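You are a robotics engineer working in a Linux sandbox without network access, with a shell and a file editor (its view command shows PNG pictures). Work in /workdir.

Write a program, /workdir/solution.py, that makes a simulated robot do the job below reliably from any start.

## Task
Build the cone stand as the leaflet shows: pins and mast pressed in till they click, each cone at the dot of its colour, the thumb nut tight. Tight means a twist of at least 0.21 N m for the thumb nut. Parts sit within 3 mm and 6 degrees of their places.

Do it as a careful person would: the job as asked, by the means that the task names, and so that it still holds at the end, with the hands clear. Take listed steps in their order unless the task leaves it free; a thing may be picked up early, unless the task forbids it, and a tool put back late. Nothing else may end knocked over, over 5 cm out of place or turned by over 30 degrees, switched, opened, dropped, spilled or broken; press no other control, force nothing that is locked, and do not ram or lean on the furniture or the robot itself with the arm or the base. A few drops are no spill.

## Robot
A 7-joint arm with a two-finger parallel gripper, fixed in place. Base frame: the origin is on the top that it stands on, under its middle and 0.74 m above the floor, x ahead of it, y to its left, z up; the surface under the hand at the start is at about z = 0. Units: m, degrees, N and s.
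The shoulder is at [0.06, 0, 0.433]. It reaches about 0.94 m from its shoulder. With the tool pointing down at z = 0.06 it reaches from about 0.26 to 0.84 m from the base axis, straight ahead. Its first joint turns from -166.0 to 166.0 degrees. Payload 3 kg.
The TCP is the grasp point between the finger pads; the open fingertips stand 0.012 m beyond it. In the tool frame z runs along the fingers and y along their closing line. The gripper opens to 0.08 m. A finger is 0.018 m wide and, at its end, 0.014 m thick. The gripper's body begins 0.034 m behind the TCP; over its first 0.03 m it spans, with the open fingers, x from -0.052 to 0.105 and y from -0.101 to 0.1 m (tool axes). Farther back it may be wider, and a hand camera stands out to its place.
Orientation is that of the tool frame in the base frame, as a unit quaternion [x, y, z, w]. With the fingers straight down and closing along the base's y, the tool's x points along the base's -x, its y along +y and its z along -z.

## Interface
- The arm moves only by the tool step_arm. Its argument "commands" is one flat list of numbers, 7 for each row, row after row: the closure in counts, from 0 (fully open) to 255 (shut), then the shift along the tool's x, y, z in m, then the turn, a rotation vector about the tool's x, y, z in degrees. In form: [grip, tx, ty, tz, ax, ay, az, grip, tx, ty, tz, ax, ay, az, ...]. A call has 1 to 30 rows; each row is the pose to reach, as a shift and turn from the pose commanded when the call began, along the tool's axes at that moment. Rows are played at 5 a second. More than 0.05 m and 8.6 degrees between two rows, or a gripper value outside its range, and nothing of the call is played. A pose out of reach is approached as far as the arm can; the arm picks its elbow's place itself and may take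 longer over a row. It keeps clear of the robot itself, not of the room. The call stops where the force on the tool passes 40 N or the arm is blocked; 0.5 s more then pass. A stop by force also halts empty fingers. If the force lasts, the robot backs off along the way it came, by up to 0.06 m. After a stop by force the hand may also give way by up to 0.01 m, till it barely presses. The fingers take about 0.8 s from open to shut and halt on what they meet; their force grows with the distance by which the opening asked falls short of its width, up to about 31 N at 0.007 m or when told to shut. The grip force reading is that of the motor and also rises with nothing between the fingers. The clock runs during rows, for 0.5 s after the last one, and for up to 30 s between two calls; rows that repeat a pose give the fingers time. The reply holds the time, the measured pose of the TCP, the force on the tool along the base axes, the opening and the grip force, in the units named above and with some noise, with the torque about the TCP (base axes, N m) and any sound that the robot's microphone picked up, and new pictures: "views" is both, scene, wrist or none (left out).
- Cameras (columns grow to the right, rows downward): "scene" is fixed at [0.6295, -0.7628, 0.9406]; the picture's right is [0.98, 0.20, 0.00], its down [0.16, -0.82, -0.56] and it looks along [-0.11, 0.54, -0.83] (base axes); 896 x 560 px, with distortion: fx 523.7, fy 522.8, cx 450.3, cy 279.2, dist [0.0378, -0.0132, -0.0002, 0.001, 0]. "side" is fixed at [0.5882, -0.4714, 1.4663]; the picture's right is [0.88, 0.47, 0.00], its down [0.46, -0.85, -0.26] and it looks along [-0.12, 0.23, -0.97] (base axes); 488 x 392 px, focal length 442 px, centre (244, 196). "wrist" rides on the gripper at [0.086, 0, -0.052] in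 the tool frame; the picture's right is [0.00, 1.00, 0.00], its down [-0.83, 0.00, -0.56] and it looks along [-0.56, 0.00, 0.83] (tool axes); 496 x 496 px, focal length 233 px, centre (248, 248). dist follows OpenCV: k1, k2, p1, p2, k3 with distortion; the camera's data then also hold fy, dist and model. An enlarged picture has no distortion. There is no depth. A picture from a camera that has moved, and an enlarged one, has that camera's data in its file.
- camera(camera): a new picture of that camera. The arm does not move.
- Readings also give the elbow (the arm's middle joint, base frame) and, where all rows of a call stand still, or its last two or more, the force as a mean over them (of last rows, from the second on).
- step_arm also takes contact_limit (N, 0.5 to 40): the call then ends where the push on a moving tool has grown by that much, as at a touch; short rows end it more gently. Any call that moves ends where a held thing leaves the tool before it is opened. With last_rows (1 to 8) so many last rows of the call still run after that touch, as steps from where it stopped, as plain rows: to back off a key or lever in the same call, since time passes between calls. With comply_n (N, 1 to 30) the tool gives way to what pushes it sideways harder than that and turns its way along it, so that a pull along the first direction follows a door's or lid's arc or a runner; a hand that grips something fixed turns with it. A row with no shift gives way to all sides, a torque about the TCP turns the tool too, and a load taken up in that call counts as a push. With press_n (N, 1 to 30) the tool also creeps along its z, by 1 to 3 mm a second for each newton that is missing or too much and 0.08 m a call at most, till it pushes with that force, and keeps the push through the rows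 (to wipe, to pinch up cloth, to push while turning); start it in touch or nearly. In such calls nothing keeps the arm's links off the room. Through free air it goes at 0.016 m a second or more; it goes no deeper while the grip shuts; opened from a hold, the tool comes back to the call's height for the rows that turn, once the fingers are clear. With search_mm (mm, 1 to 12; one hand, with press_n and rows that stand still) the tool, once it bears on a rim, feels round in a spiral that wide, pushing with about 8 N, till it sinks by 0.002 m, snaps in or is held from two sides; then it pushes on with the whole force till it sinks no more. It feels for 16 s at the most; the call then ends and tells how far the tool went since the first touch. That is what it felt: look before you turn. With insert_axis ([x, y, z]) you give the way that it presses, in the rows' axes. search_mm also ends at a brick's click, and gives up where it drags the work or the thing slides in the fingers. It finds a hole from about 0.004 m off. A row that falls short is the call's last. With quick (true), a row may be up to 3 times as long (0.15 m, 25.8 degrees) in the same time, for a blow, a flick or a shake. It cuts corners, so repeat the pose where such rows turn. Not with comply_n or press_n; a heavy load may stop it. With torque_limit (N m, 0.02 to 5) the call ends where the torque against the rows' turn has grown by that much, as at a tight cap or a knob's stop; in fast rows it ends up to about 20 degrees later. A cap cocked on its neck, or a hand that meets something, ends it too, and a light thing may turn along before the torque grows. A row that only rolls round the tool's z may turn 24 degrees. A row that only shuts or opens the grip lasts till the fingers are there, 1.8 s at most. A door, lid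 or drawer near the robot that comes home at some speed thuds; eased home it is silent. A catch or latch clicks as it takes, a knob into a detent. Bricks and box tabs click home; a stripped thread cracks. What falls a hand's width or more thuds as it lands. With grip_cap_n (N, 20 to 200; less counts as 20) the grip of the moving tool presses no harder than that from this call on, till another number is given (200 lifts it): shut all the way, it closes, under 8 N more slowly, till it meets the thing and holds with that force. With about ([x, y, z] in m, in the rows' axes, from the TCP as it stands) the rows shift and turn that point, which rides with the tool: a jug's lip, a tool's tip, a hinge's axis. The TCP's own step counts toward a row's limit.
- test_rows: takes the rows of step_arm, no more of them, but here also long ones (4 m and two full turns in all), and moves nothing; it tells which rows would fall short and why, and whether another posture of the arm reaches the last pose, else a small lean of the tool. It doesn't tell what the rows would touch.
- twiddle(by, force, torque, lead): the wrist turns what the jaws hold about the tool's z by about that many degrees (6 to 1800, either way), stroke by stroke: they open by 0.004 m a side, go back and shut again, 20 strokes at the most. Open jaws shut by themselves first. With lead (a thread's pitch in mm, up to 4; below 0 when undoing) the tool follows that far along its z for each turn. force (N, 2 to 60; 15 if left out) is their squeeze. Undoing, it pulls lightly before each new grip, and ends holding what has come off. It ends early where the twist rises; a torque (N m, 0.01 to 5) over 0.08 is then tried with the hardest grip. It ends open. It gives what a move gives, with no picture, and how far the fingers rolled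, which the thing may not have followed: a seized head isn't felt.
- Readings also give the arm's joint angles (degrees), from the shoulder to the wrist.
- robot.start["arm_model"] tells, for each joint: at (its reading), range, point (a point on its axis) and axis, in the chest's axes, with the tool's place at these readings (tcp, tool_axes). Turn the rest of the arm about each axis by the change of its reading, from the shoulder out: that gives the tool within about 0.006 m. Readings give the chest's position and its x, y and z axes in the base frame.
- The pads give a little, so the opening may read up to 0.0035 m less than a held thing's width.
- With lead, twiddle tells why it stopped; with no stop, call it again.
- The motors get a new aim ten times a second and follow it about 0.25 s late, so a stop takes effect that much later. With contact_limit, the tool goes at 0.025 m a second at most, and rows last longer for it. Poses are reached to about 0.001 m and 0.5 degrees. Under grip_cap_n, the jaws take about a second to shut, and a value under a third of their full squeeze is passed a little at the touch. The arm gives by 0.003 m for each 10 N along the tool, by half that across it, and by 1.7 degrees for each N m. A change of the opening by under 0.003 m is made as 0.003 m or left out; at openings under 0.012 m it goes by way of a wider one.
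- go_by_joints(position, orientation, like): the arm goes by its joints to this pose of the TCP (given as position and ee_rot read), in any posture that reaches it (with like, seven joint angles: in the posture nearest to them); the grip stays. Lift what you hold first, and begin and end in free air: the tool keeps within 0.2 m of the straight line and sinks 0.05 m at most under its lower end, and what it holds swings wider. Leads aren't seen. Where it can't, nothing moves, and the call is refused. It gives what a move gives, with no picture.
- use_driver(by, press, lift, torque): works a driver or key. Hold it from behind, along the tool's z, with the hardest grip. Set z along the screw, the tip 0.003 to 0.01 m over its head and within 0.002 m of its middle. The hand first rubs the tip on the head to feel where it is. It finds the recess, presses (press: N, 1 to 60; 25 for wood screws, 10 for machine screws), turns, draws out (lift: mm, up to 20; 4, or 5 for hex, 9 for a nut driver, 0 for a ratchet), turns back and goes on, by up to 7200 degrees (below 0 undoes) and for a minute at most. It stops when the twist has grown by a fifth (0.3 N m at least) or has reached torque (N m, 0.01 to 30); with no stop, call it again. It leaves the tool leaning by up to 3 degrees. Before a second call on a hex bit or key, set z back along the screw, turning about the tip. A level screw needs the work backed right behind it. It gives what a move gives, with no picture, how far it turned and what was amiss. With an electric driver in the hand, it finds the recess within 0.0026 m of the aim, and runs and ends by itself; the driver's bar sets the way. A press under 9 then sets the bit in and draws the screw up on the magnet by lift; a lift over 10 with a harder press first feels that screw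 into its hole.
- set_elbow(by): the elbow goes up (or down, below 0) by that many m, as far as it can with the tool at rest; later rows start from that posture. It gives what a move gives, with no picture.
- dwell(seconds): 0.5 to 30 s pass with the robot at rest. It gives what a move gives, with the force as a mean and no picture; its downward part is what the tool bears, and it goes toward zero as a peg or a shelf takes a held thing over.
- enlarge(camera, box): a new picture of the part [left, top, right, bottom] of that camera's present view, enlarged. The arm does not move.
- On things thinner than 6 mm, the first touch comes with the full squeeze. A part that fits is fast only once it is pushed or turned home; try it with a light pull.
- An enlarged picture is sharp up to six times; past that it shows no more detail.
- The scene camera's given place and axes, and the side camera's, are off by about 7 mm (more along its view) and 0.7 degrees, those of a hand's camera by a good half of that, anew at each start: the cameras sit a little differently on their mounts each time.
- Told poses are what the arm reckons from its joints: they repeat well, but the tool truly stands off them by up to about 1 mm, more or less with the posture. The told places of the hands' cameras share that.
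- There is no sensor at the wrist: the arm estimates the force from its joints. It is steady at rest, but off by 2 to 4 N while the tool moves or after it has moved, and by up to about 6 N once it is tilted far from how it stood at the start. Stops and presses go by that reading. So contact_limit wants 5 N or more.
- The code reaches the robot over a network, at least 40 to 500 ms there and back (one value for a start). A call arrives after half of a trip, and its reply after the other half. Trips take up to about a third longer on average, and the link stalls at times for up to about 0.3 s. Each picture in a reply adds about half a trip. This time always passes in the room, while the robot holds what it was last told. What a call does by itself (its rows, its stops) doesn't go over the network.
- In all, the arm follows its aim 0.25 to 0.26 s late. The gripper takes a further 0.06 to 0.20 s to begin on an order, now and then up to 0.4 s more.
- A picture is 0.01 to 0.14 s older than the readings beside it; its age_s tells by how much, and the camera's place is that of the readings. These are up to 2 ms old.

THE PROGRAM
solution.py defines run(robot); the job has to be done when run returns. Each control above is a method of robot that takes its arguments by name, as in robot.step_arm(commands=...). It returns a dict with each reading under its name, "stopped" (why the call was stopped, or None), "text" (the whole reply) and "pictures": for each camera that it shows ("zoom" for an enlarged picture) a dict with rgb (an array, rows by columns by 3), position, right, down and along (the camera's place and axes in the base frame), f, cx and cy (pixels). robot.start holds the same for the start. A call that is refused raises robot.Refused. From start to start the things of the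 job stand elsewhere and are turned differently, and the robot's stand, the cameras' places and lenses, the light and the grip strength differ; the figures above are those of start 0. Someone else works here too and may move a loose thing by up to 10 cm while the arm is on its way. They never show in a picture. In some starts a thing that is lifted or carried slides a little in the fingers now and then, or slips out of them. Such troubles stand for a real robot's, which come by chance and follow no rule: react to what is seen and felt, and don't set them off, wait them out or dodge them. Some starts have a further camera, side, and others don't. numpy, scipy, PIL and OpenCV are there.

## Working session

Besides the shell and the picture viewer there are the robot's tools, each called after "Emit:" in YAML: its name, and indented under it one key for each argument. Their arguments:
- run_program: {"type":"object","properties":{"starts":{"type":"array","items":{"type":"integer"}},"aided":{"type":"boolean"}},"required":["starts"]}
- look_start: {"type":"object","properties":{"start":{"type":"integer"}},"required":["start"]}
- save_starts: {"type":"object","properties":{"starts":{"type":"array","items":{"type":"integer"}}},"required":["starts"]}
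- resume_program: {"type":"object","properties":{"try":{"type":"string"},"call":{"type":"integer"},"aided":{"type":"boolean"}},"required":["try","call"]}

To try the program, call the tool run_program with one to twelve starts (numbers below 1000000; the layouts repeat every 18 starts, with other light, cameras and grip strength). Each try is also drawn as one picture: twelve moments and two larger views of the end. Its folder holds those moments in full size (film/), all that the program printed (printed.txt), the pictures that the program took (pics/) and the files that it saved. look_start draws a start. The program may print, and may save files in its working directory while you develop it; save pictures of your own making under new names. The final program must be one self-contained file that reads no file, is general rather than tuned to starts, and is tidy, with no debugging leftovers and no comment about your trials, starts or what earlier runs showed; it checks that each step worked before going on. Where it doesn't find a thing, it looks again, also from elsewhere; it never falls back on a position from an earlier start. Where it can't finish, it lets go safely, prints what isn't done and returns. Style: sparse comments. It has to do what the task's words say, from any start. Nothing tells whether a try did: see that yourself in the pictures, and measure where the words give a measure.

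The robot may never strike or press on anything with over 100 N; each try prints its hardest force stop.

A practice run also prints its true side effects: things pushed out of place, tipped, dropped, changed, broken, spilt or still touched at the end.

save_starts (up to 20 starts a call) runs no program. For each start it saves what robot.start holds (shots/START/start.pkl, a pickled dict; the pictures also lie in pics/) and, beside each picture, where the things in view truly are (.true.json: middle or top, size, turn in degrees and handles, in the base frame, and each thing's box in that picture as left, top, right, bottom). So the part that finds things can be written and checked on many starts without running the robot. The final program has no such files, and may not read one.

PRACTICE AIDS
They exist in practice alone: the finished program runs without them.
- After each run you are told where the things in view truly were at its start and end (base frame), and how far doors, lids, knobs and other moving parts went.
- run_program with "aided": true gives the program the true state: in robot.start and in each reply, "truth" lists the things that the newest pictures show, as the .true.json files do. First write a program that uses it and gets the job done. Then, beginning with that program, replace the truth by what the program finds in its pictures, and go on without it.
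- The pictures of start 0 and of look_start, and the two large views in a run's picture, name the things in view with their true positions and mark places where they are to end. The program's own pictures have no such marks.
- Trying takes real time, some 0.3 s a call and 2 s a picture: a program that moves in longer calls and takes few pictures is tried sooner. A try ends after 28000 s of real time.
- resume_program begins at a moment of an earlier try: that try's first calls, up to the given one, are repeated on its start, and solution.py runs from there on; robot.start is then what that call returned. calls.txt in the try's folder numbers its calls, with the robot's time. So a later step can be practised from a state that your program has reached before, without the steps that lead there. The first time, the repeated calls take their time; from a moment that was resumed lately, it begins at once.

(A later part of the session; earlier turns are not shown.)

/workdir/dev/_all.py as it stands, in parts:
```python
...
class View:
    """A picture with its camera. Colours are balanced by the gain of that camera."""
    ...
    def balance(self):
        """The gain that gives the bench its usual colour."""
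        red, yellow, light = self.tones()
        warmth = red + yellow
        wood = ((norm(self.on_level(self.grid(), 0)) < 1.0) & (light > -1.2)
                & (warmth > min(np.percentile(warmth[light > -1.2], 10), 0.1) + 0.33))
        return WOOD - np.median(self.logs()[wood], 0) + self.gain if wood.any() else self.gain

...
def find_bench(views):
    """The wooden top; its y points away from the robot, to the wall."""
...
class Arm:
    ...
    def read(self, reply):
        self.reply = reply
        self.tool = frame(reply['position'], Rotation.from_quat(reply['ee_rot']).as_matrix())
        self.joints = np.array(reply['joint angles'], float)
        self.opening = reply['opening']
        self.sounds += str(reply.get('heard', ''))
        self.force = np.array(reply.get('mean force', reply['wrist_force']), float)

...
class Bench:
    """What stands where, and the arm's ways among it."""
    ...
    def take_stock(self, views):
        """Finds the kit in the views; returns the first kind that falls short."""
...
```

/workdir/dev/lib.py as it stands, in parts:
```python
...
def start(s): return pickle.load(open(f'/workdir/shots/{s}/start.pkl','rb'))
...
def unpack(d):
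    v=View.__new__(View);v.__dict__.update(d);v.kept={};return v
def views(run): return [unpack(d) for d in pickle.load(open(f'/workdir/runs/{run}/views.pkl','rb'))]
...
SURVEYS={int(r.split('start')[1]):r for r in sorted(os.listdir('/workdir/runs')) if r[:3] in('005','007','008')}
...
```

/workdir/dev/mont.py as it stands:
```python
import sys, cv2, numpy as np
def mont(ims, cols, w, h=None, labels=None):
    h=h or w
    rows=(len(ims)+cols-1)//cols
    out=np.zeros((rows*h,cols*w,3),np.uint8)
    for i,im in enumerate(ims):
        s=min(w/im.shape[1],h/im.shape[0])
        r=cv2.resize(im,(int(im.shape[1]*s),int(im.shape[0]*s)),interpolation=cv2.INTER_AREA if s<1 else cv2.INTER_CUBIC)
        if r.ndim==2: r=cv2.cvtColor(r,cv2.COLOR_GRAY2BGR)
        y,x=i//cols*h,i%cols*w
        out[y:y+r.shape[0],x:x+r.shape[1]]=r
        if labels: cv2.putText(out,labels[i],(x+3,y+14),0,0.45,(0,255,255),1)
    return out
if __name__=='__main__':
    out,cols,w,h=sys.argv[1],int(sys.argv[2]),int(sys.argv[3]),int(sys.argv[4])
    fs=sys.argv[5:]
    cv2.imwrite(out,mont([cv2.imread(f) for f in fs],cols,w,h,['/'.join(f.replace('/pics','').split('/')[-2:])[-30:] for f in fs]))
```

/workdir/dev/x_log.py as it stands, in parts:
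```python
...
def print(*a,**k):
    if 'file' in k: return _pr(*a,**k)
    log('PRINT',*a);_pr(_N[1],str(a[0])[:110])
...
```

```bash
cd /workdir && cat src/45_find.py src/50_arm.py
```

```text
# ---------------------------------------------------------------- finding things

SURE = 0.52


class Patch:
    """A rectangle on the bench."""

    def __init__(self, pose, half):
        self.pose, self.half = pose, np.asarray(half, float)

    def cells(self, size, level=0.0):
        x, y = np.meshgrid(*(size * np.arange(-n, n + 1) for n in (self.half / size).astype(int)))
        return apply(self.pose, np.stack([x, y, np.full_like(x, level)], -1))


def find_bench(views):
    """The wooden top; its y points away from the robot, to the wall."""
    cells = Patch(np.eye(4), (1.3, 1.3)).cells(0.01)
    wood = np.any([(lookup(v.coloured('wood'), v.project(cells)) > 0) & v.sees(cells) for v in views], 0)
    labels = ndimage.label(ndimage.binary_opening(wood, iterations=2))[0]
    wood = (labels > 0) & (np.bincount(labels.ravel())[labels] > 300)
    if not wood.any():
        raise Trouble('the bench is not in view')
    middle, sides, yaw = cv2.minAreaRect(cells[wood][:, :2].astype(np.float32))
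    yaw += 90 * (sides[0] < sides[1])
    yaw += 180 * (heading(yaw + 90)[:2] @ middle < 0)
    return Patch(upright(*middle, 0, yaw), (max(sides) / 2, min(sides) / 2))


def guesses(kind, views, patch, known, count):
    """The poses on the patch at which the views show most of a part's colour."""
    size = np.clip(kind.radius / 60, 2 * MM, 4 * MM)
    band = np.clip(kind.radius / 2, 6 * MM, 15 * MM)
    free = [~view.covered(known) for view in views]
    charts = []
    for level in kind.levels:
        cells = patch.cells(size, level)
        shown, seen = 0, 0.1
        for view, clear in zip(views, free):
            pixels = view.project(cells)
            sees = view.within(pixels) & lookup(clear, pixels)
            shown, seen = shown + sees * lookup(view.coloured(kind.colour), pixels), seen + sees
        charts.append((shown / seen).astype(np.float32))
    found = []
    for yaw in np.arange(0, kind.period or 1, 3.0):
        merit = 0
        for level, chart in zip(kind.levels, charts):
            around = Patch(upright(0, 0, 0, -yaw), [kind.radius + band] * 2).cells(size, level)
            solids = kind.solids[:1] if kind is LEAFLET else kind.solids
            away = np.min([solid.distance(around) for solid in solids], 0)
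            inside, rim = away < MM, (away > band / 3) & (away < band)
            merit = merit + cv2.filter2D(chart, -1, inside / inside.sum() - 0.8 * rim / rim.sum(),
                                         borderType=cv2.BORDER_CONSTANT) / len(charts)
        peaks = (merit > 0.08) & (merit == cv2.dilate(merit, np.ones((9, 9))))
        found += [(m, x, y, yaw + yaw_of(patch.pose)) for m, (x, y, _) in zip(merit[peaks], cells[peaks])]
    best = []
    for _, x, y, yaw in sorted(found, reverse=True):
        if len(best) < count and all(np.hypot(x - a, y - b) > 0.02 or abs(wrap(yaw - c)) > 12
                                     for a, b, c in best):
            best.append((x, y, yaw))
    return [upright(x, y, 0, yaw) for x, y, yaw in best]


def settle(kind, pose, views, hiding, span=8):
    """Fits a part that stands within span mm of the pose."""
    ranges = {0: (span, span / 6), 1: (span, span / 6)}
    if kind.period:
        ranges[5] = (span / 2.5, span / 12)
    pose = search(kind.shape, pose, views, ranges, hiding=hiding)
    return fit(kind.shape, pose, views, (3, 3, 0, 0, 0, 2 * bool(kind.period)), hiding=hiding, reaches=(5, 3, 2))


def find(kind, views, patch, known, count=1):
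    """The poses of up to count parts of a kind, the surest first."""
    poses = guesses(kind, views, patch, known, count + (7 if kind.period else 4))
    if kind is LEAFLET:
        poses = [search(kind.shape, pose, views, {0: (60, 3), 1: (9, 3), 5: (3, 0.75)}, hiding=known)
                 for pose in poses]
    tried = [settle(kind, pose, views, known) for pose in poses]
    found = []
    for pose, score in sorted(tried, key=lambda result: -result[1]):
        if score > SURE and all(norm(pos(pose) - pos(other)) > kind.radius for other in found):
            found.append(pose)
    return found[:count]


def sightings(views, base):
    """The edges of the base in each view that shows it well, were the camera ever so far off."""
    matches = []
    for view in views:
        pose = search(BASE.shape, base, [view], {0: (15, 3), 1: (15, 3), 5: (4, 1)})
        pose, score = fit(BASE.shape, pose, [view], (5, 5, 8, 0.5, 0.5, 2))
        found = match(BASE.shape, pose, view, 2)
        if score > 0.55 and found and len(found.points) > 200:
            matches.append(found)
    return matches


def calibrate(views, bases):
    """The correction of the hand camera's mount that makes the views agree about the base."""
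    base, matches = max(((base, sightings(views, base)) for base in bases),
                        key=lambda pair: sum(found.strength.sum() for found in pair[1]))
    if not matches:
        return None
    spread = np.array([10, 10, 0, 0, 0, 3] + [4, 4, 5, 0.4, 0.4, 0.4]
                      + [0.3, 0.3, 0.3, 0.03, 0.03, 0.03] * len(matches))

    def errors(state):
        moved, correction, *wobbles = twist((state * spread).reshape(-1, 6))
        for found, wobble in zip(matches, wobbles):
            found.view.pose = found.view.told @ correction @ wobble
        misses = np.concatenate([found.errors(base @ moved) * found.strength for found in matches])
        return np.concatenate([0.5 * np.sign(misses) * np.sqrt(np.log1p(misses ** 2)), state])

    correction = twist((least_squares(errors, 0 * spread).x * spread)[6:12])
    for view in views:
        view.pose = view.told @ correction
    return correction


# ---------------------------------------------------------------- moving

OPEN = 0.08


class Arm:
    """The robot's controls in terms of poses, with its latest readings."""

    def __init__(self, robot):
        self.robot = robot
        self.correction, self.gain, self.sounds = np.eye(4), np.zeros(3), ''
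        self.read(robot.start)
        self.aim, self.asked = self.tool, self.opening

    def read(self, reply):
        self.reply = reply
        self.tool = frame(reply['position'], Rotation.from_quat(reply['ee_rot']).as_matrix())
        self.joints = np.array(reply['joint angles'], float)
        self.opening = reply['opening']
        self.sounds += str(reply.get('heard', ''))
        self.force = np.array(reply.get('mean force', reply['wrist_force']), float)

    def call(self, control, **arguments):
        try:
            self.read(getattr(self.robot, control)(**arguments))
        except self.robot.Refused as refusal:
            raise Trouble(f'{control} was refused: {refusal}') from None
        return self.reply['stopped']

    def play(self, poses, **options):
        """Plays the poses as rows; returns why it was stopped, if it was."""
        closure = float(np.clip(255 * (1 - self.asked / OPEN), 0, 255))
        for first in range(0, len(poses), 30):
            batch = np.array(poses[first:first + 30])
            steps = inv(self.aim) @ batch
            rows = np.column_stack([np.full(len(batch), closure), pos(steps), rotvec(rot(steps))])
            stopped = self.call('step_arm', commands=rows.ravel().tolist(), **options)
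            astray = norm(pos(self.tool) - pos(batch[-1])) > 10 * MM
            self.aim = self.tool if stopped or astray or 'press_n' in options else batch[-1]
            if stopped:
                return stopped
        return None

    def line(self, *goals, step=0.03, rest=1, **options):
        poses = [self.aim]
        for goal in goals:
            way = inv(poses[-1]) @ goal
            count = int(max(norm(pos(way)) / step, norm(rotvec(rot(way))) / 7)) + 1
            poses += list(between(poses[-1], goal, np.arange(1, count + 1) / count))
        return self.play(poses[1:] + poses[-1:] * rest, **options)

    def move_by(self, shift, **options):
        return self.line(shifted(self.aim, shift), **options)

    def grip(self, opening, **options):
        self.asked = opening
        self.play([self.aim] * 2, **options)

    def jump(self, joints):
        goal = link_frames(joints)[7]
        stopped = self.call('go_by_joints', position=pos(goal).tolist(), like=joints.tolist(),
                            orientation=Rotation.from_matrix(rot(goal)).as_quat().tolist())
        self.aim = self.tool if stopped else goal
        return stopped

    def view(self, picture):
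        return View(picture, self.correction, self.gain, self.tool, self.opening)

    def look(self):
        return self.view(self.robot.camera(camera='wrist')['pictures']['wrist'])

    def enlarged(self, left, top, side):
        corners = [int(left), int(top), int(left + side), int(top + side)]
        return self.robot.enlarge(camera='wrist', box=corners)['pictures']['zoom']

    def close_up(self, points, margin=8 * MM):
        """An enlarged picture that just takes in the points."""
        lens = self.robot.start['pictures']['wrist']
        width = lens['rgb'].shape[1]
        local = apply(inv(self.tool @ CAMERA_MOUNT @ self.correction), points)
        pixels = (lens['cx'], lens['cy']) + lens['f'] * local[:, :2] / np.maximum(local[:, 2:], 0.01)
        rim = lens['f'] * margin / np.maximum(local[:, 2:], 0.05)
        low, high = np.clip([(pixels - rim).min(0), (pixels + rim).max(0)], 0, width)
        least = max(width / 6, lens['f'] * 0.09 / max(local[:, 2].mean(), 0.05))
        side = int(min(max((high - low).max(), least), width))
        return self.view(self.enlarged(*np.clip((low + high - side) // 2, 0, width - side), side))

    def panorama(self):
        """A sharp picture of all that lies ahead of the fingers, put together from six."""
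        wide = self.look().rgb
        side = wide.shape[1] // 3
        tiles = [[self.enlarged(col * side, row * side, side) for col in range(3)] for row in range(2)]

        def evened(row, col):
            rgb, same = tiles[row][col]['rgb'], wide[row * side:, col * side:][:side, :side]
            return np.clip(np.rint(rgb * (same.mean((0, 1)) / rgb.mean((0, 1)))), 0, 255)

        whole = np.vstack([np.hstack([evened(row, col) for col in range(3)]) for row in range(2)])
        return self.view({**tiles[0][0], 'rgb': whole})


def looking_at(target, eye, yaw, above_centre=18):
    """Tool poses that put the camera at the eye, with the target ahead of the fingers."""
    along = unit(target - eye)
    right = unit(np.cross(heading(yaw), along))
    along = np.broadcast_to(along, right.shape)
    axes = np.stack([right, np.cross(along, right), along], -1) @ turn(X, -above_centre)
    return frame(eye, axes) @ inv(CAMERA_MOUNT)


def clearance(joints, solids, opening=OPEN, load=None, reach=0.06):
    """How far each posture keeps the arm, the hand and its load from the solids."""
    valid = ~np.isnan(joints).any(1)
    joints = np.nan_to_num(joints)
    balls = [PALM_BALLS] + ([] if opening is None else [finger_balls(opening)])
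    if load is not None:
        balls.append(np.column_stack([load, np.zeros(len(load))]))
    hand = placed_balls(link_frames(joints)[7], np.vstack(balls))
    centres, radii = arm_balls(joints)
    least = np.minimum(gaps(*hand, solids + ROBOT_STAND + ROBOT_TRUNK, reach),
                       gaps(centres, radii + 8 * MM, solids + ROBOT_STAND, reach))
    return np.where(valid, least, -1.0)


def route(start, goal, room, margin):
    """Postures that lead from start to goal in free air; room gives their clearance."""
    ends = np.array([start, goal])
    end_tools, end_room = link_frames(ends)[7], room(ends)
    end_margin = np.minimum(0.6 * end_room, end_room - 2 * MM)

    def is_free(a, b):
        path = np.linspace(a, b, int(abs(b - a).max() / 1.5) + 4)
        tools = link_frames(path)[7]
        places = pos(tools)
        off_line = norm(places - np.linspace(places[0], places[-1], len(path))).max()
        if off_line > 0.15 or places[:, 2].min() < places[[0, -1], 2].min() - 0.03:
            return False
        apart = np.maximum(norm(places[:, None] - pos(end_tools)) - 0.08, 0)
        turned = abs(rot(tools)[:, None] - rot(end_tools)).max((2, 3))
        needed = np.minimum((end_margin + 0.1 * apart + 0.015 * turned).min(1), margin)
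        return all(np.all(room(path[::every]) >= needed[::every]) for every in (7, 1))

    def detours(q, tool):
        out = azimuth(pos(tool) - SHOULDER)
        shifts = [up * Z + aside for up in (0.04, 0.09, 0.16, 0.24, 0.34)
                  for aside in (0, *0.1 * heading(out + np.arange(0, 360, 90)))]
        raised = follow(np.tile(q, (len(shifts), 1)), shifted(tool, np.array(shifts)), 8)
        raised = [[other] for other in raised[room(raised) > margin] if is_free(q, other)]
        ready = np.array([out, -10, 0, 125, 0, 65, q[6]])
        ways = [[q] + rest for rest in [[]] + raised]
        return ways + [way + [ready] for way in ways if is_free(way[-1], ready)][:1]

    def effort(pair):
        stops = np.array(pair[0] + pair[1][::-1])
        return np.sum(norm(np.diff(stops, axis=0) * (1, 1, 0.5, 1, 0.4, 0.4, 0.2)) + 10)

    if is_free(start, goal):
        return [goal]
    pairs = itertools.product(detours(start, end_tools[0]), detours(goal, end_tools[1]))
    for up, down in sorted(pairs, key=effort):
        legs = np.linspace(up[-1], down[-1], int(abs(up[-1] - down[-1])[:4].max() / 60) + 2)
        if all(is_free(a, b) for a, b in zip(legs, legs[1:])):
            return up[1:] + list(legs[1:-1]) + down[::-1]
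    return None
```

```bash
cd /workdir && cat src/60_bench.py src/70_plan.py
```

```text
# ---------------------------------------------------------------- keeping track of the bench

KIT = [(BASE, 1), *[(cone, 1) for cone in CONES], (LEAFLET, 1), (GUIDE, 1), (SEAT, 4),
       (FULL_RACK, 1), (WASHER, 1), (NUT, 1)]
# Spots to look at, as shares of the bench's half length and half width.
ROUNDS = [[(-0.53, 0.2), (-0.32, -0.45), (0.08, 0.2), (0.48, -0.2)],
          [(0.6, 0.15), (0.25, -0.55), (-0.2, 0.5), (-0.7, 0.55)],
          [(-0.45, -0.1), (-0.05, -0.2), (0.3, 0.3), (0.65, -0.5)]]
TOP = box(-2000, 2000, -2000, 2000, -100, 0)


class Bench:
    """What stands where, and the arm's ways among it."""

    def __init__(self, arm):
        self.arm, self.things, self.fixed = arm, [], []
        self.patch = self.held = self.in_hand = None

    def all(self, kind):
        return [thing for thing in self.things if thing.kind is kind]

    def solids(self, *without):
        return self.fixed + solids_of(t for t in self.things if t not in (self.held, *without))

    def hiding(self, *without):
        carried = [] if self.held in (None, *without) else self.carried().solids
        return self.solids(*without) + ROBOT_STAND[:1] + carried

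    def carried(self):
        self.held.pose = self.arm.tool @ self.in_hand
        return self.held

    def room(self, joints):
        load = apply(self.in_hand, self.held.kind.points) if self.held else None
        return clearance(joints, self.solids() + [TOP], self.arm.opening, load)

    def travel(self, joints):
        stops = route(self.arm.joints, joints, self.room)
        if stops is None:
            raise Trouble('there is no free way for the arm')
        for stop in stops:
            stopped = self.arm.jump(stop)
            if stopped:
                raise Trouble(f'the arm was stopped on its way: {stopped}')
        self.arm.play([self.arm.aim])

    def look_at(self, target, height, slant=(0, 0, 0)):
        """Takes the camera to an easy place about that high over the target."""
        steps = np.linspace(-0.25, 0.25, 11)
        options = np.array(list(itertools.product(steps, steps, [0], range(-60, 61, 20))))
        tools = looking_at(target, target + height * Z + slant + options[:, :3],
                           azimuth(target - SHOULDER) + options[:, 3])
        joints, cost = easy_posture(tools)
        cost += 20 * norm(options[:, :2]) + abs(options[:, 3]) / 50
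        cost[(self.room(joints) < 0.05) | (norm((pos(tools) - SHOULDER)[:, :2]) < 0.3)] = np.inf
        if np.isinf(cost.min()):
            raise Trouble('there is no place to look from')
        self.travel(joints[cost.argmin()])

    def spot(self, share):
        return apply(self.patch.pose, (*(share * self.patch.half), 0))

    def survey(self):
        arm = self.arm
        arm.move_by(Z * max(0.42 - pos(arm.tool)[2], 0))
        pictures = [reply['pictures']['scene'] for reply in (arm.robot.start, arm.robot.camera(camera='scene'))]
        self.patch = find_bench([View(picture, gain=View(picture).balance()) for picture in pictures])
        length, width = self.patch.half / MM
        wall = box(-2000, 2000, width - 10, 2000, 0, 2000).moved(self.patch.pose)
        unknown = box(-length, length, -width, width, 0, 255).moved(self.patch.pose)
        self.fixed, views = [wall, unknown], []
        for shares in ROUNDS:
            for share in shares:
                self.look_at(self.spot(share), 0.5)
                views.append(arm.panorama())
            missing = self.take_stock(views)
            if not missing:
                self.fixed = [wall]
                return views
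        raise Trouble(f'the {missing.name} was not found')

    def take_stock(self, views):
        """Finds the kit in the views; returns the first kind that falls short."""
        arm = self.arm
        arm.gain = np.median([view.balance() for view in views], 0)
        for view in views:
            view.gain, view.kept = arm.gain, {}
        self.things = []
        correction = calibrate(views, guesses(BASE, views, self.patch, ROBOT_STAND[:1], 4))
        if correction is None:
            return BASE
        arm.correction = correction
        for kind, count in KIT:
            patch = Patch(self.patch.pose, self.patch.half - 0.07 * (kind is LEAFLET))
            poses = find(kind, views, patch, ROBOT_STAND[:1] + solids_of(self.things), count)
            if len(poses) < count:
                return kind
            self.things += [Thing(kind, pose) for pose in poses]
        rack, = self.all(FULL_RACK)
        rack.kind = RACK
        self.things += [Thing(kind, rack.pose @ frame((x * MM, 0, 5 * MM)))
                        for kind, x in [(MAST, 0)] + [(PIN, x) for x in RACK_HOLES]]
        return None

    def refine_camera(self, views):
        """Adds near views of the base from all round to those that the camera is set by."""
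        base, = self.all(BASE)
        target, views = pos(base.pose), list(views)
        for yaw in (60, -20, -100, -180):
            yaws = azimuth(target - SHOULDER) + yaw + np.repeat([0, -20, 20], 3)
            heights = np.tile([0.3, 0.36, 0.42], 3)[:, None]
            joints, cost = easy_posture(looking_at(target, target + heights * (Z - 0.35 * heading(yaws)), yaws))
            usable = np.flatnonzero((cost < 5) & (self.room(joints) > 0.03))
            if len(usable):
                self.travel(joints[usable[0]])
                views.append(self.arm.panorama())
        correction = calibrate(views, [base.pose])
        if correction is not None:
            self.arm.correction = correction
        base.pose = settle(BASE, base.pose, views, self.hiding(base), 4)[0]
        return views

    def dot_colours(self, views):
        base, = self.all(BASE)
        dots = apply(base.pose, [(x * MM, DOT_Y * MM, 10 * MM) for x in BOSSES])
        votes = {colour: sum(view.sees(dots) * lookup(view.coloured(colour), view.project(dots))
                             for view in views) for colour in THREADS}
        order = max(itertools.permutations(THREADS),
                    key=lambda colours: sum(votes[colour][i] for i, colour in enumerate(colours)))
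        if sum(votes[colour][i] > 0 for i, colour in enumerate(order)) < 3:
            raise Trouble('the colours of the dots cannot be read')
        return order

    def shift(self, thing, pose):
        for rider in self.things:
            if rider.mounted and thing.kind is BASE:
                rider.pose = pose @ inv(thing.pose) @ rider.pose
        thing.pose = pose

    def refit(self, thing, span=8):
        """Looks at a thing from where the hand is; says whether it is still there."""
        view = self.arm.close_up(thing.points, (span + 4) * MM)
        pose, score = settle(thing.kind, thing.pose, [view], self.hiding(thing), span)
        if score > SURE:
            self.shift(thing, pose)
        return score > SURE

    def glance(self):
        """Finds again whatever in view has left its place; says whether all was as known."""
        view, strays = self.arm.look(), []
        for thing in self.things:
            if thing.kind.colour == 'steel' or thing.kind is LEAFLET or thing.mounted or thing is self.held:
                continue
            points = np.vstack([0.6 * solid.points() + 0.4 * pos(solid.pose) for solid in thing.solids])
            seen = view.sees(points, 4) & unhidden(points, view.eye, self.hiding(thing) + ROBOT_TRUNK)
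            if seen.mean() > 0.5 and lookup(view.coloured(thing.kind.colour), view.project(points[seen])).mean() < 0.5:
                strays.append(thing)
        strays = [thing for thing in strays if not self.refit(thing)]
        for thing in strays:
            self.seek(thing)
        return not strays

    def seek(self, thing):
        """Looks for a thing round its last place, then all over the bench."""
        last = pos(thing.pose) * (1, 1, 0)
        rounds = [[(last, 0.42, 0.1 * heading(yaw)) for yaw in (0, 120, 240)]]
        rounds += [[(self.spot(share), 0.5) for share in shares] for shares in ROUNDS]
        views = []
        for stations in rounds:
            for station in stations:
                self.look_at(*station)
                views.append(self.arm.panorama())
            poses = find(thing.kind, views, self.patch, self.solids(thing) + ROBOT_STAND[:1])
            if poses:
                return self.shift(thing, poses[0])
        raise Trouble(f'the {thing.kind.name} is nowhere to be seen')

    def check_hold(self):
        """Measures how the held thing sits between the fingers; says whether it sat still."""
        thing, tool = self.carried(), self.arm.tool
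        shape, before = thing.kind.shape, thing.points
        views, hiding = [self.arm.close_up(before, 12 * MM)], self.hiding(thing)
        pose, score = fit(shape, thing.pose, views, (1.5, 0.4, 1, 0.3, 3, 1), tool, hiding)
        if score < 0.65:
            views = [self.arm.close_up(before, 0.015 + 0.3 * thing.kind.height)]
            for lean in range(-40, 41, 10):
                turned = tool @ frame(rot=turn(Y, lean)) @ self.in_hand
                guess = search(shape, turned, views, {0: (12, 1.2), 2: (12, 3), 4: (5, 1)}, tool, hiding)
                other = fit(shape, guess, views, (3, 0.4, 3, 1, 3, 2), tool, hiding)
                if other[1] > score + 0.02:
                    pose, score = other
        if score < 0.4:
            raise Trouble(f'the {thing.kind.name} does not show between the fingers')
        self.in_hand = inv(tool) @ pose
        return norm(self.carried().points - before).max() < 2 * MM


# ---------------------------------------------------------------- choosing grips

class Grip:
    """Where a part is taken: its width there and the height that the fingertips stay above."""

    def __init__(self, width, floor, lean_cost=1.0):
        self.width, self.floor, self.lean_cost = width * MM, floor * MM, lean_cost
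        self.opening = self.width + 16 * MM

    def hold(self, lean):
        """The tool's pose in the part's frame."""
        reach = MM * abs(heading(lean)) @ (12, 9, 0)
        return frame((self.floor + reach) * Z, DOWN @ turn(Y, lean))


GRIPS = {PIN: Grip(8, 74), MAST: Grip(10, 181, 2), SEAT: Grip(30, 5, 0.3), GUIDE: Grip(24, 2),
         WASHER: Grip(22, 1.2, 2), NUT: Grip(27.5, 4, 2), **{cone: Grip(46, 76) for cone in CONES}}
LEANS = (0, 8, -8, 16, -16, 24, -24, 32, -32, 42, -42, 52)


class Stance:
    """A pose of the tool, the straight way out of it, and the posture at the end of that way."""

    def __init__(self, cost, tool=None, way=None, joints=None):
        self.cost, self.tool, self.way, self.joints = cost, tool, way, joints


def crowding(gap):
    return np.where(gap > 2.5 * MM, 25 * MM / np.maximum(gap, MM), np.inf)


def best_stance(tools, ways, opening, load, others, supports):
    """The easiest of the poses. Supports may be neared by the fingers and the load."""
    ways = np.broadcast_to(ways, pos(tools).shape)
    joints, cost = easy_posture(tools)
    gap, palm_gap = np.ones((2, len(tools)))
    for share in (0, 0.1, 0.25, 0.45, 0.7, 1):
        live = np.isfinite(cost + crowding(gap) + crowding(palm_gap))
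        if not live.any():
            return Stance(np.inf)
        q = joints[live] = follow(joints[live], shifted(tools[live], share * ways[live]))
        gap[live] = np.minimum(gap[live], clearance(q, others, opening, load))
        palm_gap[live] = np.minimum(palm_gap[live], clearance(q, supports, None))
    cost = np.maximum(cost, awkwardness(joints)) + crowding(gap) + 0.3 * crowding(palm_gap)
    i = cost.argmin()
    return Stance(cost[i], tools[i], ways[i], joints[i])


def spins(period):
    return frame(rot=turn(Z, np.arange(0, 360, period or 10)))


def pick_stance(bench, thing, hold):
    kind, grip = thing.kind, GRIPS[thing.kind]
    tools = thing.pose @ spins(kind.period) @ hold
    racked = kind in (PIN, MAST)
    if racked:
        ways = 0.075 * Z
    else:
        back = unit(-rot(tools)[:, :, 2] * (1, 1, 0))
        ways = np.vstack([0.07 * Z + 0 * back, 0.06 * Z + 0.05 * back])
        tools = np.vstack([tools, tools])
    beds = bench.all(RACK) * racked
    return best_stance(tools, ways, grip.opening, apply(inv(hold), kind.points),
                       bench.solids(thing, *beds), [TOP] + solids_of([thing] + beds))


def put_stance(bench, step, hold):
    """The stance at which the part is let go, as low as the palm allows."""
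    kind, supports = step.thing.kind, [TOP] + solids_of(step.onto)
    heights = np.arange(0, 0.05, 2 * MM)
    palms = placed_balls(shifted(step.goal @ hold, heights[:, None] * Z), PALM_BALLS)
    fall = heights[np.argmax(gaps(*palms, solids_of(step.onto[:1])) > 4 * MM)] * (kind is SEAT)
    stance = best_stance(shifted(step.goal, fall * Z) @ spins(kind.period) @ hold,
                         (step.depth - fall + 0.04) * Z, GRIPS[kind].opening,
                         apply(inv(hold), kind.points), bench.solids(step.thing, *step.onto), supports)
    stance.cost += 60 * fall
    return stance, fall


def plan(bench, step):
    grip, options = GRIPS[step.thing.kind], []
    for lean, side in itertools.product(LEANS, (90, 270) if step.thing.kind is GUIDE else (0,)):
        hold, cost = frame(rot=turn(Z, side)) @ grip.hold(lean), grip.lean_cost * (lean / 20) ** 2
        if (lean and step.thing.kind is NUT) or cost > min([np.inf] + [o[0] for o in options]):
            continue
        pick = pick_stance(bench, step.thing, hold)
        if np.isfinite(pick.cost):
            put, fall = put_stance(bench, step, hold)
            options.append((cost + pick.cost + put.cost, lean, hold, pick, put, fall))
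    return min(options, key=lambda option: option[0], default=(np.inf,))
```

```bash
cd /workdir && cat src/80_job.py; cat dev/x_log.py dev/lib.py dev/l.sh
```

```text
# ---------------------------------------------------------------- the job

PIN_FOOT, MAST_FOOT = 10, 10


class Step:
    """A part, its place on the base, the things it goes onto and how deep it engages them."""

    def __init__(self, thing, base, place, onto, depth):
        self.thing, self.base, self.onto, self.depth = thing, base, onto, depth * MM
        self.place = frame(MM * np.array(place))

    @property
    def goal(self):
        return self.base.pose @ self.place


def leaflet_steps(bench, dots):
    base, mast, guide, washer, nut = (bench.all(kind)[0] for kind in (BASE, MAST, GUIDE, WASHER, NUT))
    pins, seats, shoulder = bench.all(PIN)[::-1], bench.all(SEAT), MAST_FOOT + 180
    cones = [bench.all(CONES[THREADS.index(colour)])[0] for colour in dots]
    return (
        [Step(pin, base, (x, BOSS_Y, PIN_FOOT), [base], 26 - PIN_FOOT) for x, pin in zip(BOSSES, pins)]
        + [Step(seat, base, (x, BOSS_Y, 26), [pin, base], PIN_FOOT + 74)
           for x, pin, seat in zip(BOSSES, pins, seats)]
        + [Step(cone, base, (x, BOSS_Y, 30), [pin, seat, base], PIN_FOOT + 70)
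           for x, pin, seat, cone in zip(BOSSES, pins, seats, cones)]
        + [Step(mast, base, (0, SOCKET_Y, MAST_FOOT), [base], 38 - MAST_FOOT),
           Step(guide, base, (0, SOCKET_Y, shoulder), [mast], 39),
           Step(washer, base, (0, SOCKET_Y, shoulder + 20), [mast, guide], 19),
           Step(nut, base, (0, SOCKET_Y, shoulder + 28), [mast, guide, washer], 11)])


class Builder:
    def __init__(self, robot):
        self.arm = Arm(robot)
        self.bench = Bench(self.arm)
        self.way_out = None

    def carry_out(self, step):
        bench = self.bench
        for _ in range(6):
            try:
                if not bench.held:
                    self.fetch(step)
                self.mount(step)
                return
            except Trouble as trouble:
                print(f'{step.thing.kind.name}: {trouble}')
                self.recover()
        raise Trouble(f'the {step.thing.kind.name} could not be fitted')

    def recover(self):
        arm, bench = self.arm, self.bench
        self.withdraw()
        arm.call('dwell', seconds=1)
        if bench.held and arm.opening < 3 * MM:
            bench.held = None

    def withdraw(self):
        goal, self.way_out = self.way_out, None
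        return goal is not None and self.arm.line(goal, step=0.012)

    def fetch(self, step):
        arm, bench, thing = self.arm, self.bench, step.thing
        arm.grip(OPEN)
        bench.look_at(pos(thing.pose), 0.4)
        bench.glance()
        choice = plan(bench, step)
        if np.isinf(choice[0]):
            raise Trouble('no grip fits')
        self.pick(thing, choice[3])

    def pick(self, thing, stance):
        arm, bench, grip = self.arm, self.bench, GRIPS[thing.kind]
        hold = inv(thing.pose) @ stance.tool
        bench.travel(stance.joints)
        if not bench.refit(thing):
            bench.seek(thing)
            raise Trouble('it has been moved')
        self.way_out = shifted(thing.pose @ hold, stance.way)
        arm.asked = grip.opening
        arm.line(shifted(thing.pose @ hold, 0.6 * stance.way))
        if not bench.refit(thing, 4):
            raise Trouble('it has been moved')
        if arm.line(thing.pose @ hold, step=0.005, contact_limit=12):
            raise Trouble('the hand met something')
        arm.grip(0)
        if abs(arm.opening - grip.width) > 5 * MM:
            arm.grip(grip.opening)
            raise Trouble('the fingers missed it')
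        bench.held, bench.in_hand = thing, inv(arm.tool) @ thing.pose
        bench.in_hand[1, 3] = 0
        stopped = self.withdraw()
        if stopped:
            raise Trouble(f'lifting it was stopped: {stopped}')

    def bring(self, step):
        """Brings the held part just over its place; returns the tool's pose at that place
        and how far above it the hand has to stay."""
        arm, bench = self.arm, self.bench
        bench.check_hold()
        for _ in range(5):
            stance, fall = put_stance(bench, step, inv(bench.in_hand))
            if np.isinf(stance.cost):
                raise Trouble('it cannot be fitted in this grip')
            spin = inv(step.goal) @ shifted(stance.tool, -fall * Z) @ bench.in_hand
            bench.travel(stance.joints)
            if not bench.refit(step.base):
                bench.seek(step.base)
            elif bench.check_hold():
                self.way_out = shifted(step.goal @ spin @ inv(bench.in_hand), stance.way + fall * Z)
                arm.line(shifted(step.goal @ spin @ inv(bench.in_hand), (step.depth + 6 * MM) * Z), step=0.012)
                if bench.refit(step.base, 3) and bench.check_hold():
                    return step.goal @ spin @ inv(bench.in_hand), fall
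                self.withdraw()
        raise Trouble('it does not stay still')

    def mount(self, step):
        arm, bench, thing = self.arm, self.bench, step.thing
        home, fall = self.bring(step)
        self.way_out = shifted(home, (step.depth + 0.04) * Z)
        arm.sounds = ''
        self.lower(home, step.depth, fall, SHORT_OF_HOME.get(thing.kind, 2) * MM)
        if thing.kind in (PIN, MAST):
            self.press(home)
        if thing.kind is NUT:
            self.tighten(home)
        bench.held, thing.pose = None, home @ bench.in_hand
        arm.grip(GRIPS[thing.kind].opening)
        self.withdraw()
        arm.grip(OPEN)
        if not self.is_home(step):
            raise Trouble('it is not in its place')
        thing.mounted = True

    def height(self, home):
        return (pos(self.arm.tool) - pos(home))[2]

    def lower(self, home, depth, fall, leeway):
        arm = self.arm
        arm.line(shifted(home, (depth + 2 * MM) * Z))
        for _ in range(3):
            arm.line(shifted(home, (fall or -2 * MM) * Z), step=3 * MM, contact_limit=10)
            if self.height(home) < fall + leeway:
                return
            arm.play([arm.aim] * 3, press_n=9, search_mm=3, insert_axis=(-Z @ rot(arm.aim)).tolist())
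        raise Trouble('it does not go down')

    def press(self, home):
        arm = self.arm
        for _ in range(15):
            if 'snap' in arm.sounds or arm.force[2] > 31 or arm.move_by(-2 * MM * Z, step=MM):
                break
        if 'snap' not in arm.sounds:
            raise Trouble('it did not click')
        arm.line(shifted(home, self.height(home) * Z))

    def tighten(self, home):
        arm = self.arm
        for _ in range(6):
            stopped = arm.call('twiddle', by=600, force=15, torque=0.33, lead=1.0)
            arm.aim, arm.asked = arm.tool, GRIPS[NUT].opening
            arm.line(shifted(home, max(self.height(home), 0) * Z))
            if stopped:
                return
        raise Trouble('it does not get tight')

    def is_home(self, step):
        thing = step.thing
        view = self.arm.close_up(thing.points)
        pose, score = fit(thing.kind.shape, step.goal, [view], (0.5, 0.5, 1.5, 0.5, 0.5, 2),
                          hiding=self.bench.hiding(thing))
        return score > 0.45 and norm(pos(pose) - pos(step.goal)) < 2.5 * MM


SHORT_OF_HOME = {PIN: 9, MAST: 9, NUT: 10}


def run(robot):
    builder = Builder(robot)
    bench = builder.bench
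    try:
        views = bench.refine_camera(bench.survey())
        for step in leaflet_steps(bench, bench.dot_colours(views)):
            builder.carry_out(step)
    except Trouble as trouble:
        print(f'Not finished: {trouble}')

import pickle,os,time,traceback
np.set_printoptions(precision=2,suppress=True,linewidth=200)
_L=open('log.txt','w');_N=[0,0];_A=[None];os.makedirs('fits',exist_ok=True)
def log(*a): print(f'{_N[1]:4d}',*a,file=_L,flush=True)
def tw(t): return np.concatenate([pos(t)/MM,rotvec(rot(t))])
class _Spy:
    def __init__(s,r): s.r=r;s.start=r.start;s.Refused=r.Refused
    def __getattr__(s,n):
        f=getattr(s.r,n)
        def g(**k):
            _N[1]+=1;r=f(**k);o={a:b for a,b in k.items() if a not in('commands','position','orientation','like','camera','box','insert_axis')}
            extra={a:b for a,b in r.items() if a not in s.start and not a.startswith(('joints allow','stopped in')) and a not in('mean force','stopped','text','pictures','truth')}
            if 'position' in r and (o or r['stopped'] or extra): log('   ',n,o,np.array(r['position'])/MM,'F',np.array(r.get('mean force',r['wrist_force'])),'op',round(r['opening']/MM,1),(r['stopped'] or '').replace('the force on the tool changed by as much as was asked','TOUCH').split('; the commanded')[0],extra or '')
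            open('texts.txt','a').write(f'#{_N[1]} {n} {o}\n{r.get("text")}\n')
            return r
        return g
_ai=Arm.__init__
def _init(s,r): _ai(s,_Spy(r));_A[0]=s
Arm.__init__=_init
_fit=fit
def fit(shape,pose,views,slack,pivot=None,hiding=(),*a,**k):
    p,sc=_fit(shape,pose,views,slack,pivot,hiding,*a,**k)
    if len(views)==1 and views[0].size[0]<600:
        v=views[0];_N[0]+=1;im=v.rgb.copy();pts,_=showing(shape,p,v,hiding)
        for u in v.project(apply(p,pts)): cv2.circle(im,tuple(int(round(c*16)) for c in u),12,(0,255,0),-1,cv2.LINE_AA,4)
        cv2.imwrite(f'fits/{_N[0]:03d}.jpg',im[...,::-1])
        name=[k.name for k in [BASE,RACK,PIN,MAST,SEAT,GUIDE,WASHER,NUT]+CONES if k.shape is shape]
        pickle.dump(({**v.__dict__,'kept':{}},name,pose,p,[(h.pose,h.half,h.is_round) for h in hiding]),open(f'fits/{_N[0]:03d}.pkl','wb'))
        pv=frame(pos(pose)) if pivot is None else pivot
        log('  fit',_N[0],name,'hand' if pivot is not None else pos(p)/MM,f'{sc:.2f} n{len(pts)}',tw(inv(pv)@p@inv(pose)@pv))
    return p,sc
def _wrap(c,n,f):
    o=getattr(c,n)
    def g(s,*a,**k):
        log(n.upper(),f(s,*a));return o(s,*a,**k)
    setattr(c,n,g)
_wrap(Builder,'carry_out',lambda s,st:st.thing.kind.name)
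_wrap(Builder,'pick',lambda s,t,st,*a:f'{t.kind.name} {pos(t.pose)/MM} lean {180-tilt_of(st.tool):.0f} cost {st.cost:.1f}')
_wrap(Builder,'is_home',lambda s,st:'')
_wrap(Bench,'seek',lambda s,t,*a:f'{t.kind.name} {pos(t.pose)/MM}')
_wrap(Bench,'dot_colours',lambda s,*a:tw(s.arm.correction))
_pr=print
def print(*a,**k):
    if 'file' in k: return _pr(*a,**k)
    log('PRINT',*a);_pr(_N[1],str(a[0])[:110])
_pan=Arm.panorama
def _pano(s):
    v=_pan(s);pickle.dump({**v.__dict__,'kept':{}},open(f'fits/p{_N[1]:04d}.pkl','wb'));return v
Arm.panorama=_pano
import glob,sys,json,pickle,time,os
sys.path.insert(0,'/workdir/dev')
exec(compile(''.join(open(f).read() for f in sorted(glob.glob('/workdir/src/*.py'))),'/workdir/dev/_all.py','exec'))
open('/workdir/dev/_all.py','w').write(''.join(open(f).read() for f in sorted(glob.glob('/workdir/src/*.py'))))
np.set_printoptions(precision=4,suppress=True,linewidth=170)
from lay import truth
from mont import mont
def start(s): return pickle.load(open(f'/workdir/shots/{s}/start.pkl','rb'))
def save(name,ims,cols,w,h=None,labels=None): cv2.imwrite(f'/workdir/v/{name}.png',mont([np.ascontiguousarray(i[...,::-1]) if i.ndim==3 else i for i in ims],cols,w,h,labels))
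SHOTS=sorted(int(s) for s in os.listdir('/workdir/shots'))
def unpack(d):
    v=View.__new__(View);v.__dict__.update(d);v.kept={};return v
def views(run): return [unpack(d) for d in pickle.load(open(f'/workdir/runs/{run}/views.pkl','rb'))]
def draw(view,shape,pose,im=None,col=(0,255,0),hiding=(),scale=1):
    im=cv2.resize(view.rgb,None,fx=scale,fy=scale,interpolation=cv2.INTER_CUBIC) if im is None else im
    p,t=showing(shape,pose,view,hiding)
    for u in (view.project(apply(pose,p))+.5)*scale-.5: cv2.circle(im,tuple(int(round(c*16)) for c in u),14,col,-1,cv2.LINE_AA,4)
    return im
SURVEYS={int(r.split('start')[1]):r for r in sorted(os.listdir('/workdir/runs')) if r[:3] in('005','007','008')}
def survey(s):
    V=views(SURVEYS[s]);P=V[1::2]
    g=np.median([v.balance() for v in P],0)
    for v in P: v.gain=g;v.kept={}
    return P
import re,ast
def texts(run):
    out={}
    for blk in open(f'/workdir/runs/{run}/texts.txt').read().split('\n#'):
        L=blk.lstrip('#').split('\n');d={'call':L[0].split()[1],'args':L[0]}
        for l in L[1:]:
            k,_,v=l.partition(': ')
            try: d[k]=np.array(ast.literal_eval(v))
            except Exception: d[k]=v
        out[int(L[0].split()[0])]=d
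    return out
#!/bin/bash
# usage: l.sh run from to
awk -v a=$2 -v b=$3 '$1>=a&&$1<=b' /workdir/runs/$1/log.txt | sed "s/  */ /g; s/step_arm //; s/'contact_limit'/cl/; s/\[ /[/g" | cut -c1-${4:-140}
```

```bash
cd /workdir && ls runs | tail -20; du -sh runs; df -h /workdir | tail -1; cat dev/t_plan.py dev/lay.py dev/t_find.py; ls runs/012_start32 runs/012_start32/film | head -40; free -g; nproc
```

```text
007_start5
007_start6
007_start7
007_start8
007_start9
008_start11
008_start14
008_start16
008_start17
009_start14
010_start14
011_start14
012_start22
012_start26
012_start28
012_start29
012_start32
012_start33
012_start34
012_start35
2.0G	runs
/dev/vda        252G  3.6G   78G   5% /
exec(open('/workdir/dev/lib.py').read())
KINDS={k.name:k for k,_ in KIT}
class FakeArm: opening=.08
def layout(s):
    pose,half,T=pickle.load(open(f'/workdir/dev/found_{s}.pkl','rb'))
    b=Bench(FakeArm());b.patch=Patch(pose,half);b.fixed=[box(-2000,2000,half[1]/MM-10,2000,0,2000).moved(pose)]
    b.things=[Thing(KINDS[n],p) for n,p in T];rack,=b.all(FULL_RACK);rack.kind=RACK
    b.things+=[Thing(k,rack.pose@frame((x*MM,0,5*MM))) for k,x in [(MAST,0)]+[(PIN,x) for x in RACK_HOLES]]
    return b
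def rt(a,b,room):
    for m,t in ((.025,''),(.012,'r'),(.005,'rr')):
        if route(a,b,room,m): return t
    return 'R!'
def one(s):
    t0=time.time();b=layout(s);out=f'{s:2d} ';q=np.array([0,-10,0,125,0,65,0.])
    for st in leaflet_steps(b,THREADS):
        r=plan(b,st)
        if np.isinf(r[0]): out+=f'{st.thing.kind.name[:2]}:NONE{len(r)} '
        else:
            c,lean,hold,pick,put,fall=r
            r1=rt(q,pick.joints,b.room);b.held=st.thing;b.in_hand=inv(hold);r2=rt(pick.joints,put.joints,b.room);b.held=None;q=put.joints
            if c>8 or r1 or r2: out+=f"{st.thing.kind.name[:2]}:{lean},{c:.0f}{'f%.0f'%(fall/MM) if fall else ''}{r1}{r2} "
        st.thing.pose=st.goal
    return out+f'{time.time()-t0:.0f}s'
if __name__=='__main__':
    from multiprocessing import Pool
    with Pool(2) as p:
        for o in p.imap(one,[int(a) for a in sys.argv[1:]] or range(18)): print(o,flush=True)
import json,glob,pickle,numpy as np,sys
def truth(s):
    T={}
    for f in glob.glob(f'/workdir/shots/{s}/pics/*.true.json'):
        for t in json.load(open(f))['things']:
            T[(t['name'],tuple(t['centre']))]=t
    return list(T.values())
if __name__=='__main__':
  for s in range(18):
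    st=pickle.load(open(f'shots/{s}/start.pkl','rb'))
    print('==',s,st['position'],st['ee_rot'],st['joint angles'],list(st['pictures']), st['chest position'])
    w=st['pictures']['wrist'];sc=st['pictures']['scene']
    from scipy.spatial.transform import Rotation as R
    Rm=R.from_quat(st['ee_rot']).as_matrix()
    print('  wrist',np.round(Rm.T@(w['position']-st['position']),4),np.round(Rm.T@w['along'],3),np.round(Rm.T@w['right'],3),w['f'],w['rgb'].shape,w.get('dist'),' scene',sc['position'],sc['f'],sc['rgb'].shape)
    print('  ',' | '.join(f"{t['name'].replace('overlock cone','').replace('cone ','')} {t['centre'][0]:.2f},{t['centre'][1]:.2f} r{np.hypot(*t['centre'][:2]):.2f}"+(f" y{t['yaw']:.0f} z{t['foot_top_z']}" if t['name'] in('cone stand base','square mast','thread guide') else '') for t in sorted(truth(s),key=lambda t:t['name']) ))
exec(open('/workdir/dev/lib.py').read())
NAMES={'cone stand base':BASE,'cone seat':SEAT,'thread guide':GUIDE,'thick washer':WASHER,'square mast':FULL_RACK,'thumb nut':NUT,**{f'{c} overlock cone':k for c,k in zip(THREADS,CONES)}}
def tposes(s,kind):
    return [upright(*t['centre'][:2],0,t['yaw'])@frame(24*MM*Y*(kind is GUIDE)) for t in truth(s) if NAMES.get(t['name']) is kind]
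def one(s):
    t0=time.time();P=survey(s);sc=start(s)['pictures']['scene'];v=View(sc,gain=View(sc).balance())
    bench=find_bench([v,views(SURVEYS[s])[0]])
    known=ROBOT_STAND[:1];out=f'{s:2d} ';things=[]
    G=guesses(BASE,P,bench,known,4)
    corr,b=calibrate(P,G)
    out+=f''
    for kind,n in [(BASE,1)]+[(c,1) for c in CONES]+[(LEAFLET,1),(GUIDE,1),(SEAT,4),(FULL_RACK,1),(WASHER,1),(NUT,1)]:
        F=find(kind,P,Patch(bench.pose,bench.half-.07*(kind is LEAFLET)),known,n);T=tposes(s,kind)
        err=max([min([norm(pos(t)-pos(p)) for p,_ in F[:n]]+[9]) for t in T]+[0])
        if kind is LEAFLET: out+=f"{np.round(pos(inv(bench.pose)@F[0][0])[:2],2)} {yaw_of(inv(bench.pose)@F[0][0]):.0f} "
        if kind not in CONES or F[0][1]<.6: out+=f"{kind.name[:4]} {' '.join('%.0f'%(100*x) for _,x in F[n-1:n+1])}{' E%.0f'%(err*1e3) if err>.0016 else ''}|"
        things+=[Thing(kind,p) for p,_ in F[:n]];known=ROBOT_STAND[:1]+solids_of(things)
    pickle.dump((bench.pose,bench.half,[(t.kind.name,t.pose) for t in things]),open(f'/workdir/dev/found_{s}.pkl','wb'))
    ims=[]
    for v in P:
        im=v.rgb.copy()
        for t in things: draw(v,t.kind.shape,t.pose,im)
        ims.append(im)
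    save(f'find{s}',ims,2,900,600)
    return out+f' nut r{norm(pos(things[-1].pose)):.2f} {time.time()-t0:.0f}s'
if __name__=='__main__':
    from multiprocessing import Pool
    cv2.setNumThreads(1)
    with Pool(2,maxtasksperchild=1) as p:
        for o in p.imap(one,[int(a) for a in sys.argv[1:]] or sorted(SURVEYS)): print(o,flush=True)
runs/012_start32:
calls.txt
film
film.png
fits
log.txt
pics
printed.txt
solution.py
texts.txt

runs/012_start32/film:
00_0s.png
01_30s.png
02_89s.png
03_132s.png
04_191s.png
05_274s.png
06_338s.png
07_469s.png
08_646s.png
09_839s.png
10_937s.png
11_1152s.png
               total        used        free      shared  buff/cache   available
Mem:               3           0           3           0           0           3
Swap:              0           0           0
2
```

View /workdir/start0/pics/000_scene.png

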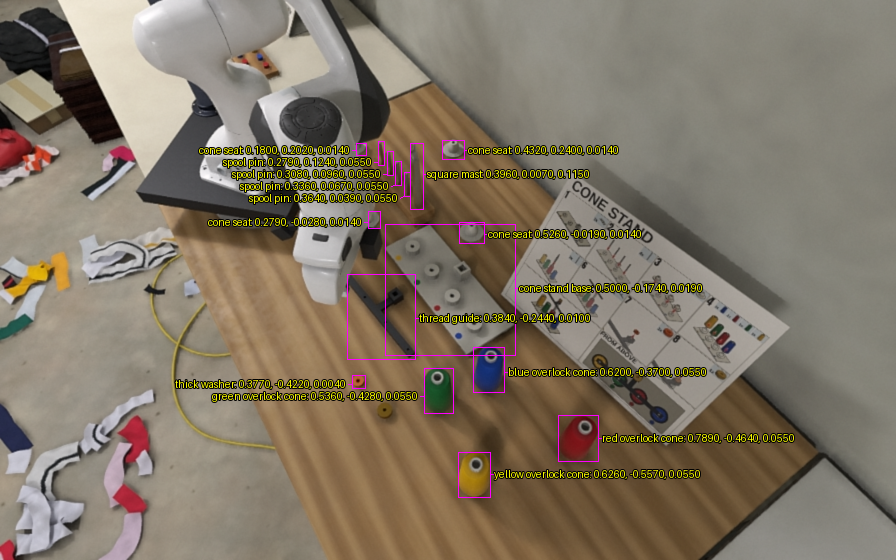

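```bash
cd /workdir && cat > dev/t_mem.py <<'EOF'
exec(open('/workdir/dev/lib.py').read())
import resource,tracemalloc
def rss(): return resource.getrusage(resource.RUSAGE_SELF).ru_maxrss//1024
print('start',rss())
s=14
fs=sorted(glob.glob('runs/012_start32/fits/p*.pkl'))
P=[unpack(pickle.load(open(f,'rb'))) for f in fs[:4]]
print(len(fs),P[0].size,'loaded',rss())
sc=start(s)['pictures']['scene'];v=View(sc,gain=View(sc).balance())
class FakeArm: opening=.08
b=Bench(FakeArm());b.patch=find_bench([v,views(SURVEYS[s])[0]]);print('bench',rss())
tracemalloc.start()
for n in ['guesses','calibrate','settle','search']:
    def w(f,n):
        def g(*a,**k):
            tracemalloc.reset_peak();r=f(*a,**k);c,p=tracemalloc.get_traced_memory()
            if p-c>40e6: print(n,getattr(a[0],'name',''),c>>20,p>>20)
            return r
        return g
    globals()[n]=w(globals()[n],n)
t=time.time();print(b.take_stock(P),rss(),time.time()-t,tracemalloc.get_traced_memory())
EOF
python dev/t_mem.py
```

```text
start 93
11 [1488  992] loaded 110
bench 183
guesses base 95 136
guesses yellow cone 253 298
guesses green cone 276 320
guesses red cone 298 343
guesses blue cone 321 365
search  321 370
guesses rack with the pins and the mast 366 523
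guesses washer 388 430
guesses thumb nut 411 453
None 677 28.638859748840332 (431354245, 432729690)
```

```bash
cd /workdir && grep -h "hand" runs/012_start33/log.txt | awk '{print $1,$3,$4,$5,$6,$7,$8}' | awk '{k=$3$4; if(c[k]++<3) print}' | head -40; grep -n -B8 -A3 "left the tool" runs/012_start32/log.txt | sed "s/  */ /g" | cut -c1-220
```

```text
87 3 ['pin'] hand 0.71 n104 [
93 5 ['pin'] hand 0.91 n103 [-0.04
96 7 ['pin'] hand 0.89 n105 [-0.11
207 35 ['seat'] hand 0.89 n126 [
212 37 ['seat'] hand 0.91 n128 [0.12
215 39 ['seat'] hand 0.96 n126 [-0.39
316 67 ['yellow cone'] hand 0.77 n213
322 69 ['yellow cone'] hand 0.81 n213
325 71 ['yellow cone'] hand 0.82 n213
344 75 ['green cone'] hand 0.81 n211
350 77 ['green cone'] hand 0.84 n211
353 79 ['green cone'] hand 0.82 n212
372 83 ['red cone'] hand 0.90 n155
377 85 ['red cone'] hand 0.93 n154
380 87 ['red cone'] hand 0.91 n155
399 91 ['blue cone'] hand 0.86 n214
404 93 ['blue cone'] hand 0.85 n214
407 95 ['blue cone'] hand 0.85 n214
426 99 ['mast'] hand 0.79 n189 [-0.21
430 101 ['mast'] hand 0.83 n188 [
434 103 ['mast'] hand 0.83 n190 [-0.6
548 149 ['thread guide'] hand 0.83 n260
553 151 ['thread guide'] hand 0.86 n259
556 153 ['thread guide'] hand 0.88 n260
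576 157 ['washer'] hand 0.99 n40 [-0.15
581 159 ['washer'] hand 0.96 n39 [-0.33
584 161 ['washer'] hand 0.97 n40 [-0.21
603 165 ['thumb nut'] hand 0.88 n48
608 167 ['thumb nut'] hand 0.90 n49
611 169 ['thumb nut'] hand 0.90 n49
155- 256 IS_HOME 
156- 257 fit 127 ['seat'] [422.15 268.84 25.82] 0.93 n161 [ 0.27 0.33 -0.18 0.02 -0.06 0. ]
157- 257 CARRY_OUT seat
158- 261 PICK seat [331.33 -38.12 0. ] lean 16 cost 0.8
159- 264 fit 128 ['seat'] [332.69 -38.31 0. ] 0.92 n188 [ 0.03 -0.19 0. 0. 0. 0. ]
160- 266 fit 129 ['seat'] [332.61 -38.41 0. ] 0.92 n189 [-0.08 -0.1 0. 0. 0. 0. ]
161- 267 step_arm {'contact_limit': 12} [332.6 -38.4 19.3] F [ 0.8 -0.5 -0.9] op 45.9 
162- 270 fit 130 ['seat'] hand 0.93 n130 [-0.17 -0.48 -0.32 0.02 -0.16 -0.07]
163: 271 go_by_joints {} [433.9 7.8 93.1] F [ 2.2 1.2 -1.7] op 0.0 the held thing left the tool 
164: 271 PRINT seat: the arm was stopped on its way: the held thing left the tool; the commanded pose is now the measured one
165- 272 dwell {'seconds': 1} [433.9 7.4 93.1] F [ 2.27 1.04 -1.55] op 0.0 
166- 277 fit 131 ['seat'] [383.54 -45.41 60.95] 0.05 n196 [-0.55 0.17 0. -0. 0. -0. ]
167- 277 SEEK seat [381.42 -46.91 60.95]
```

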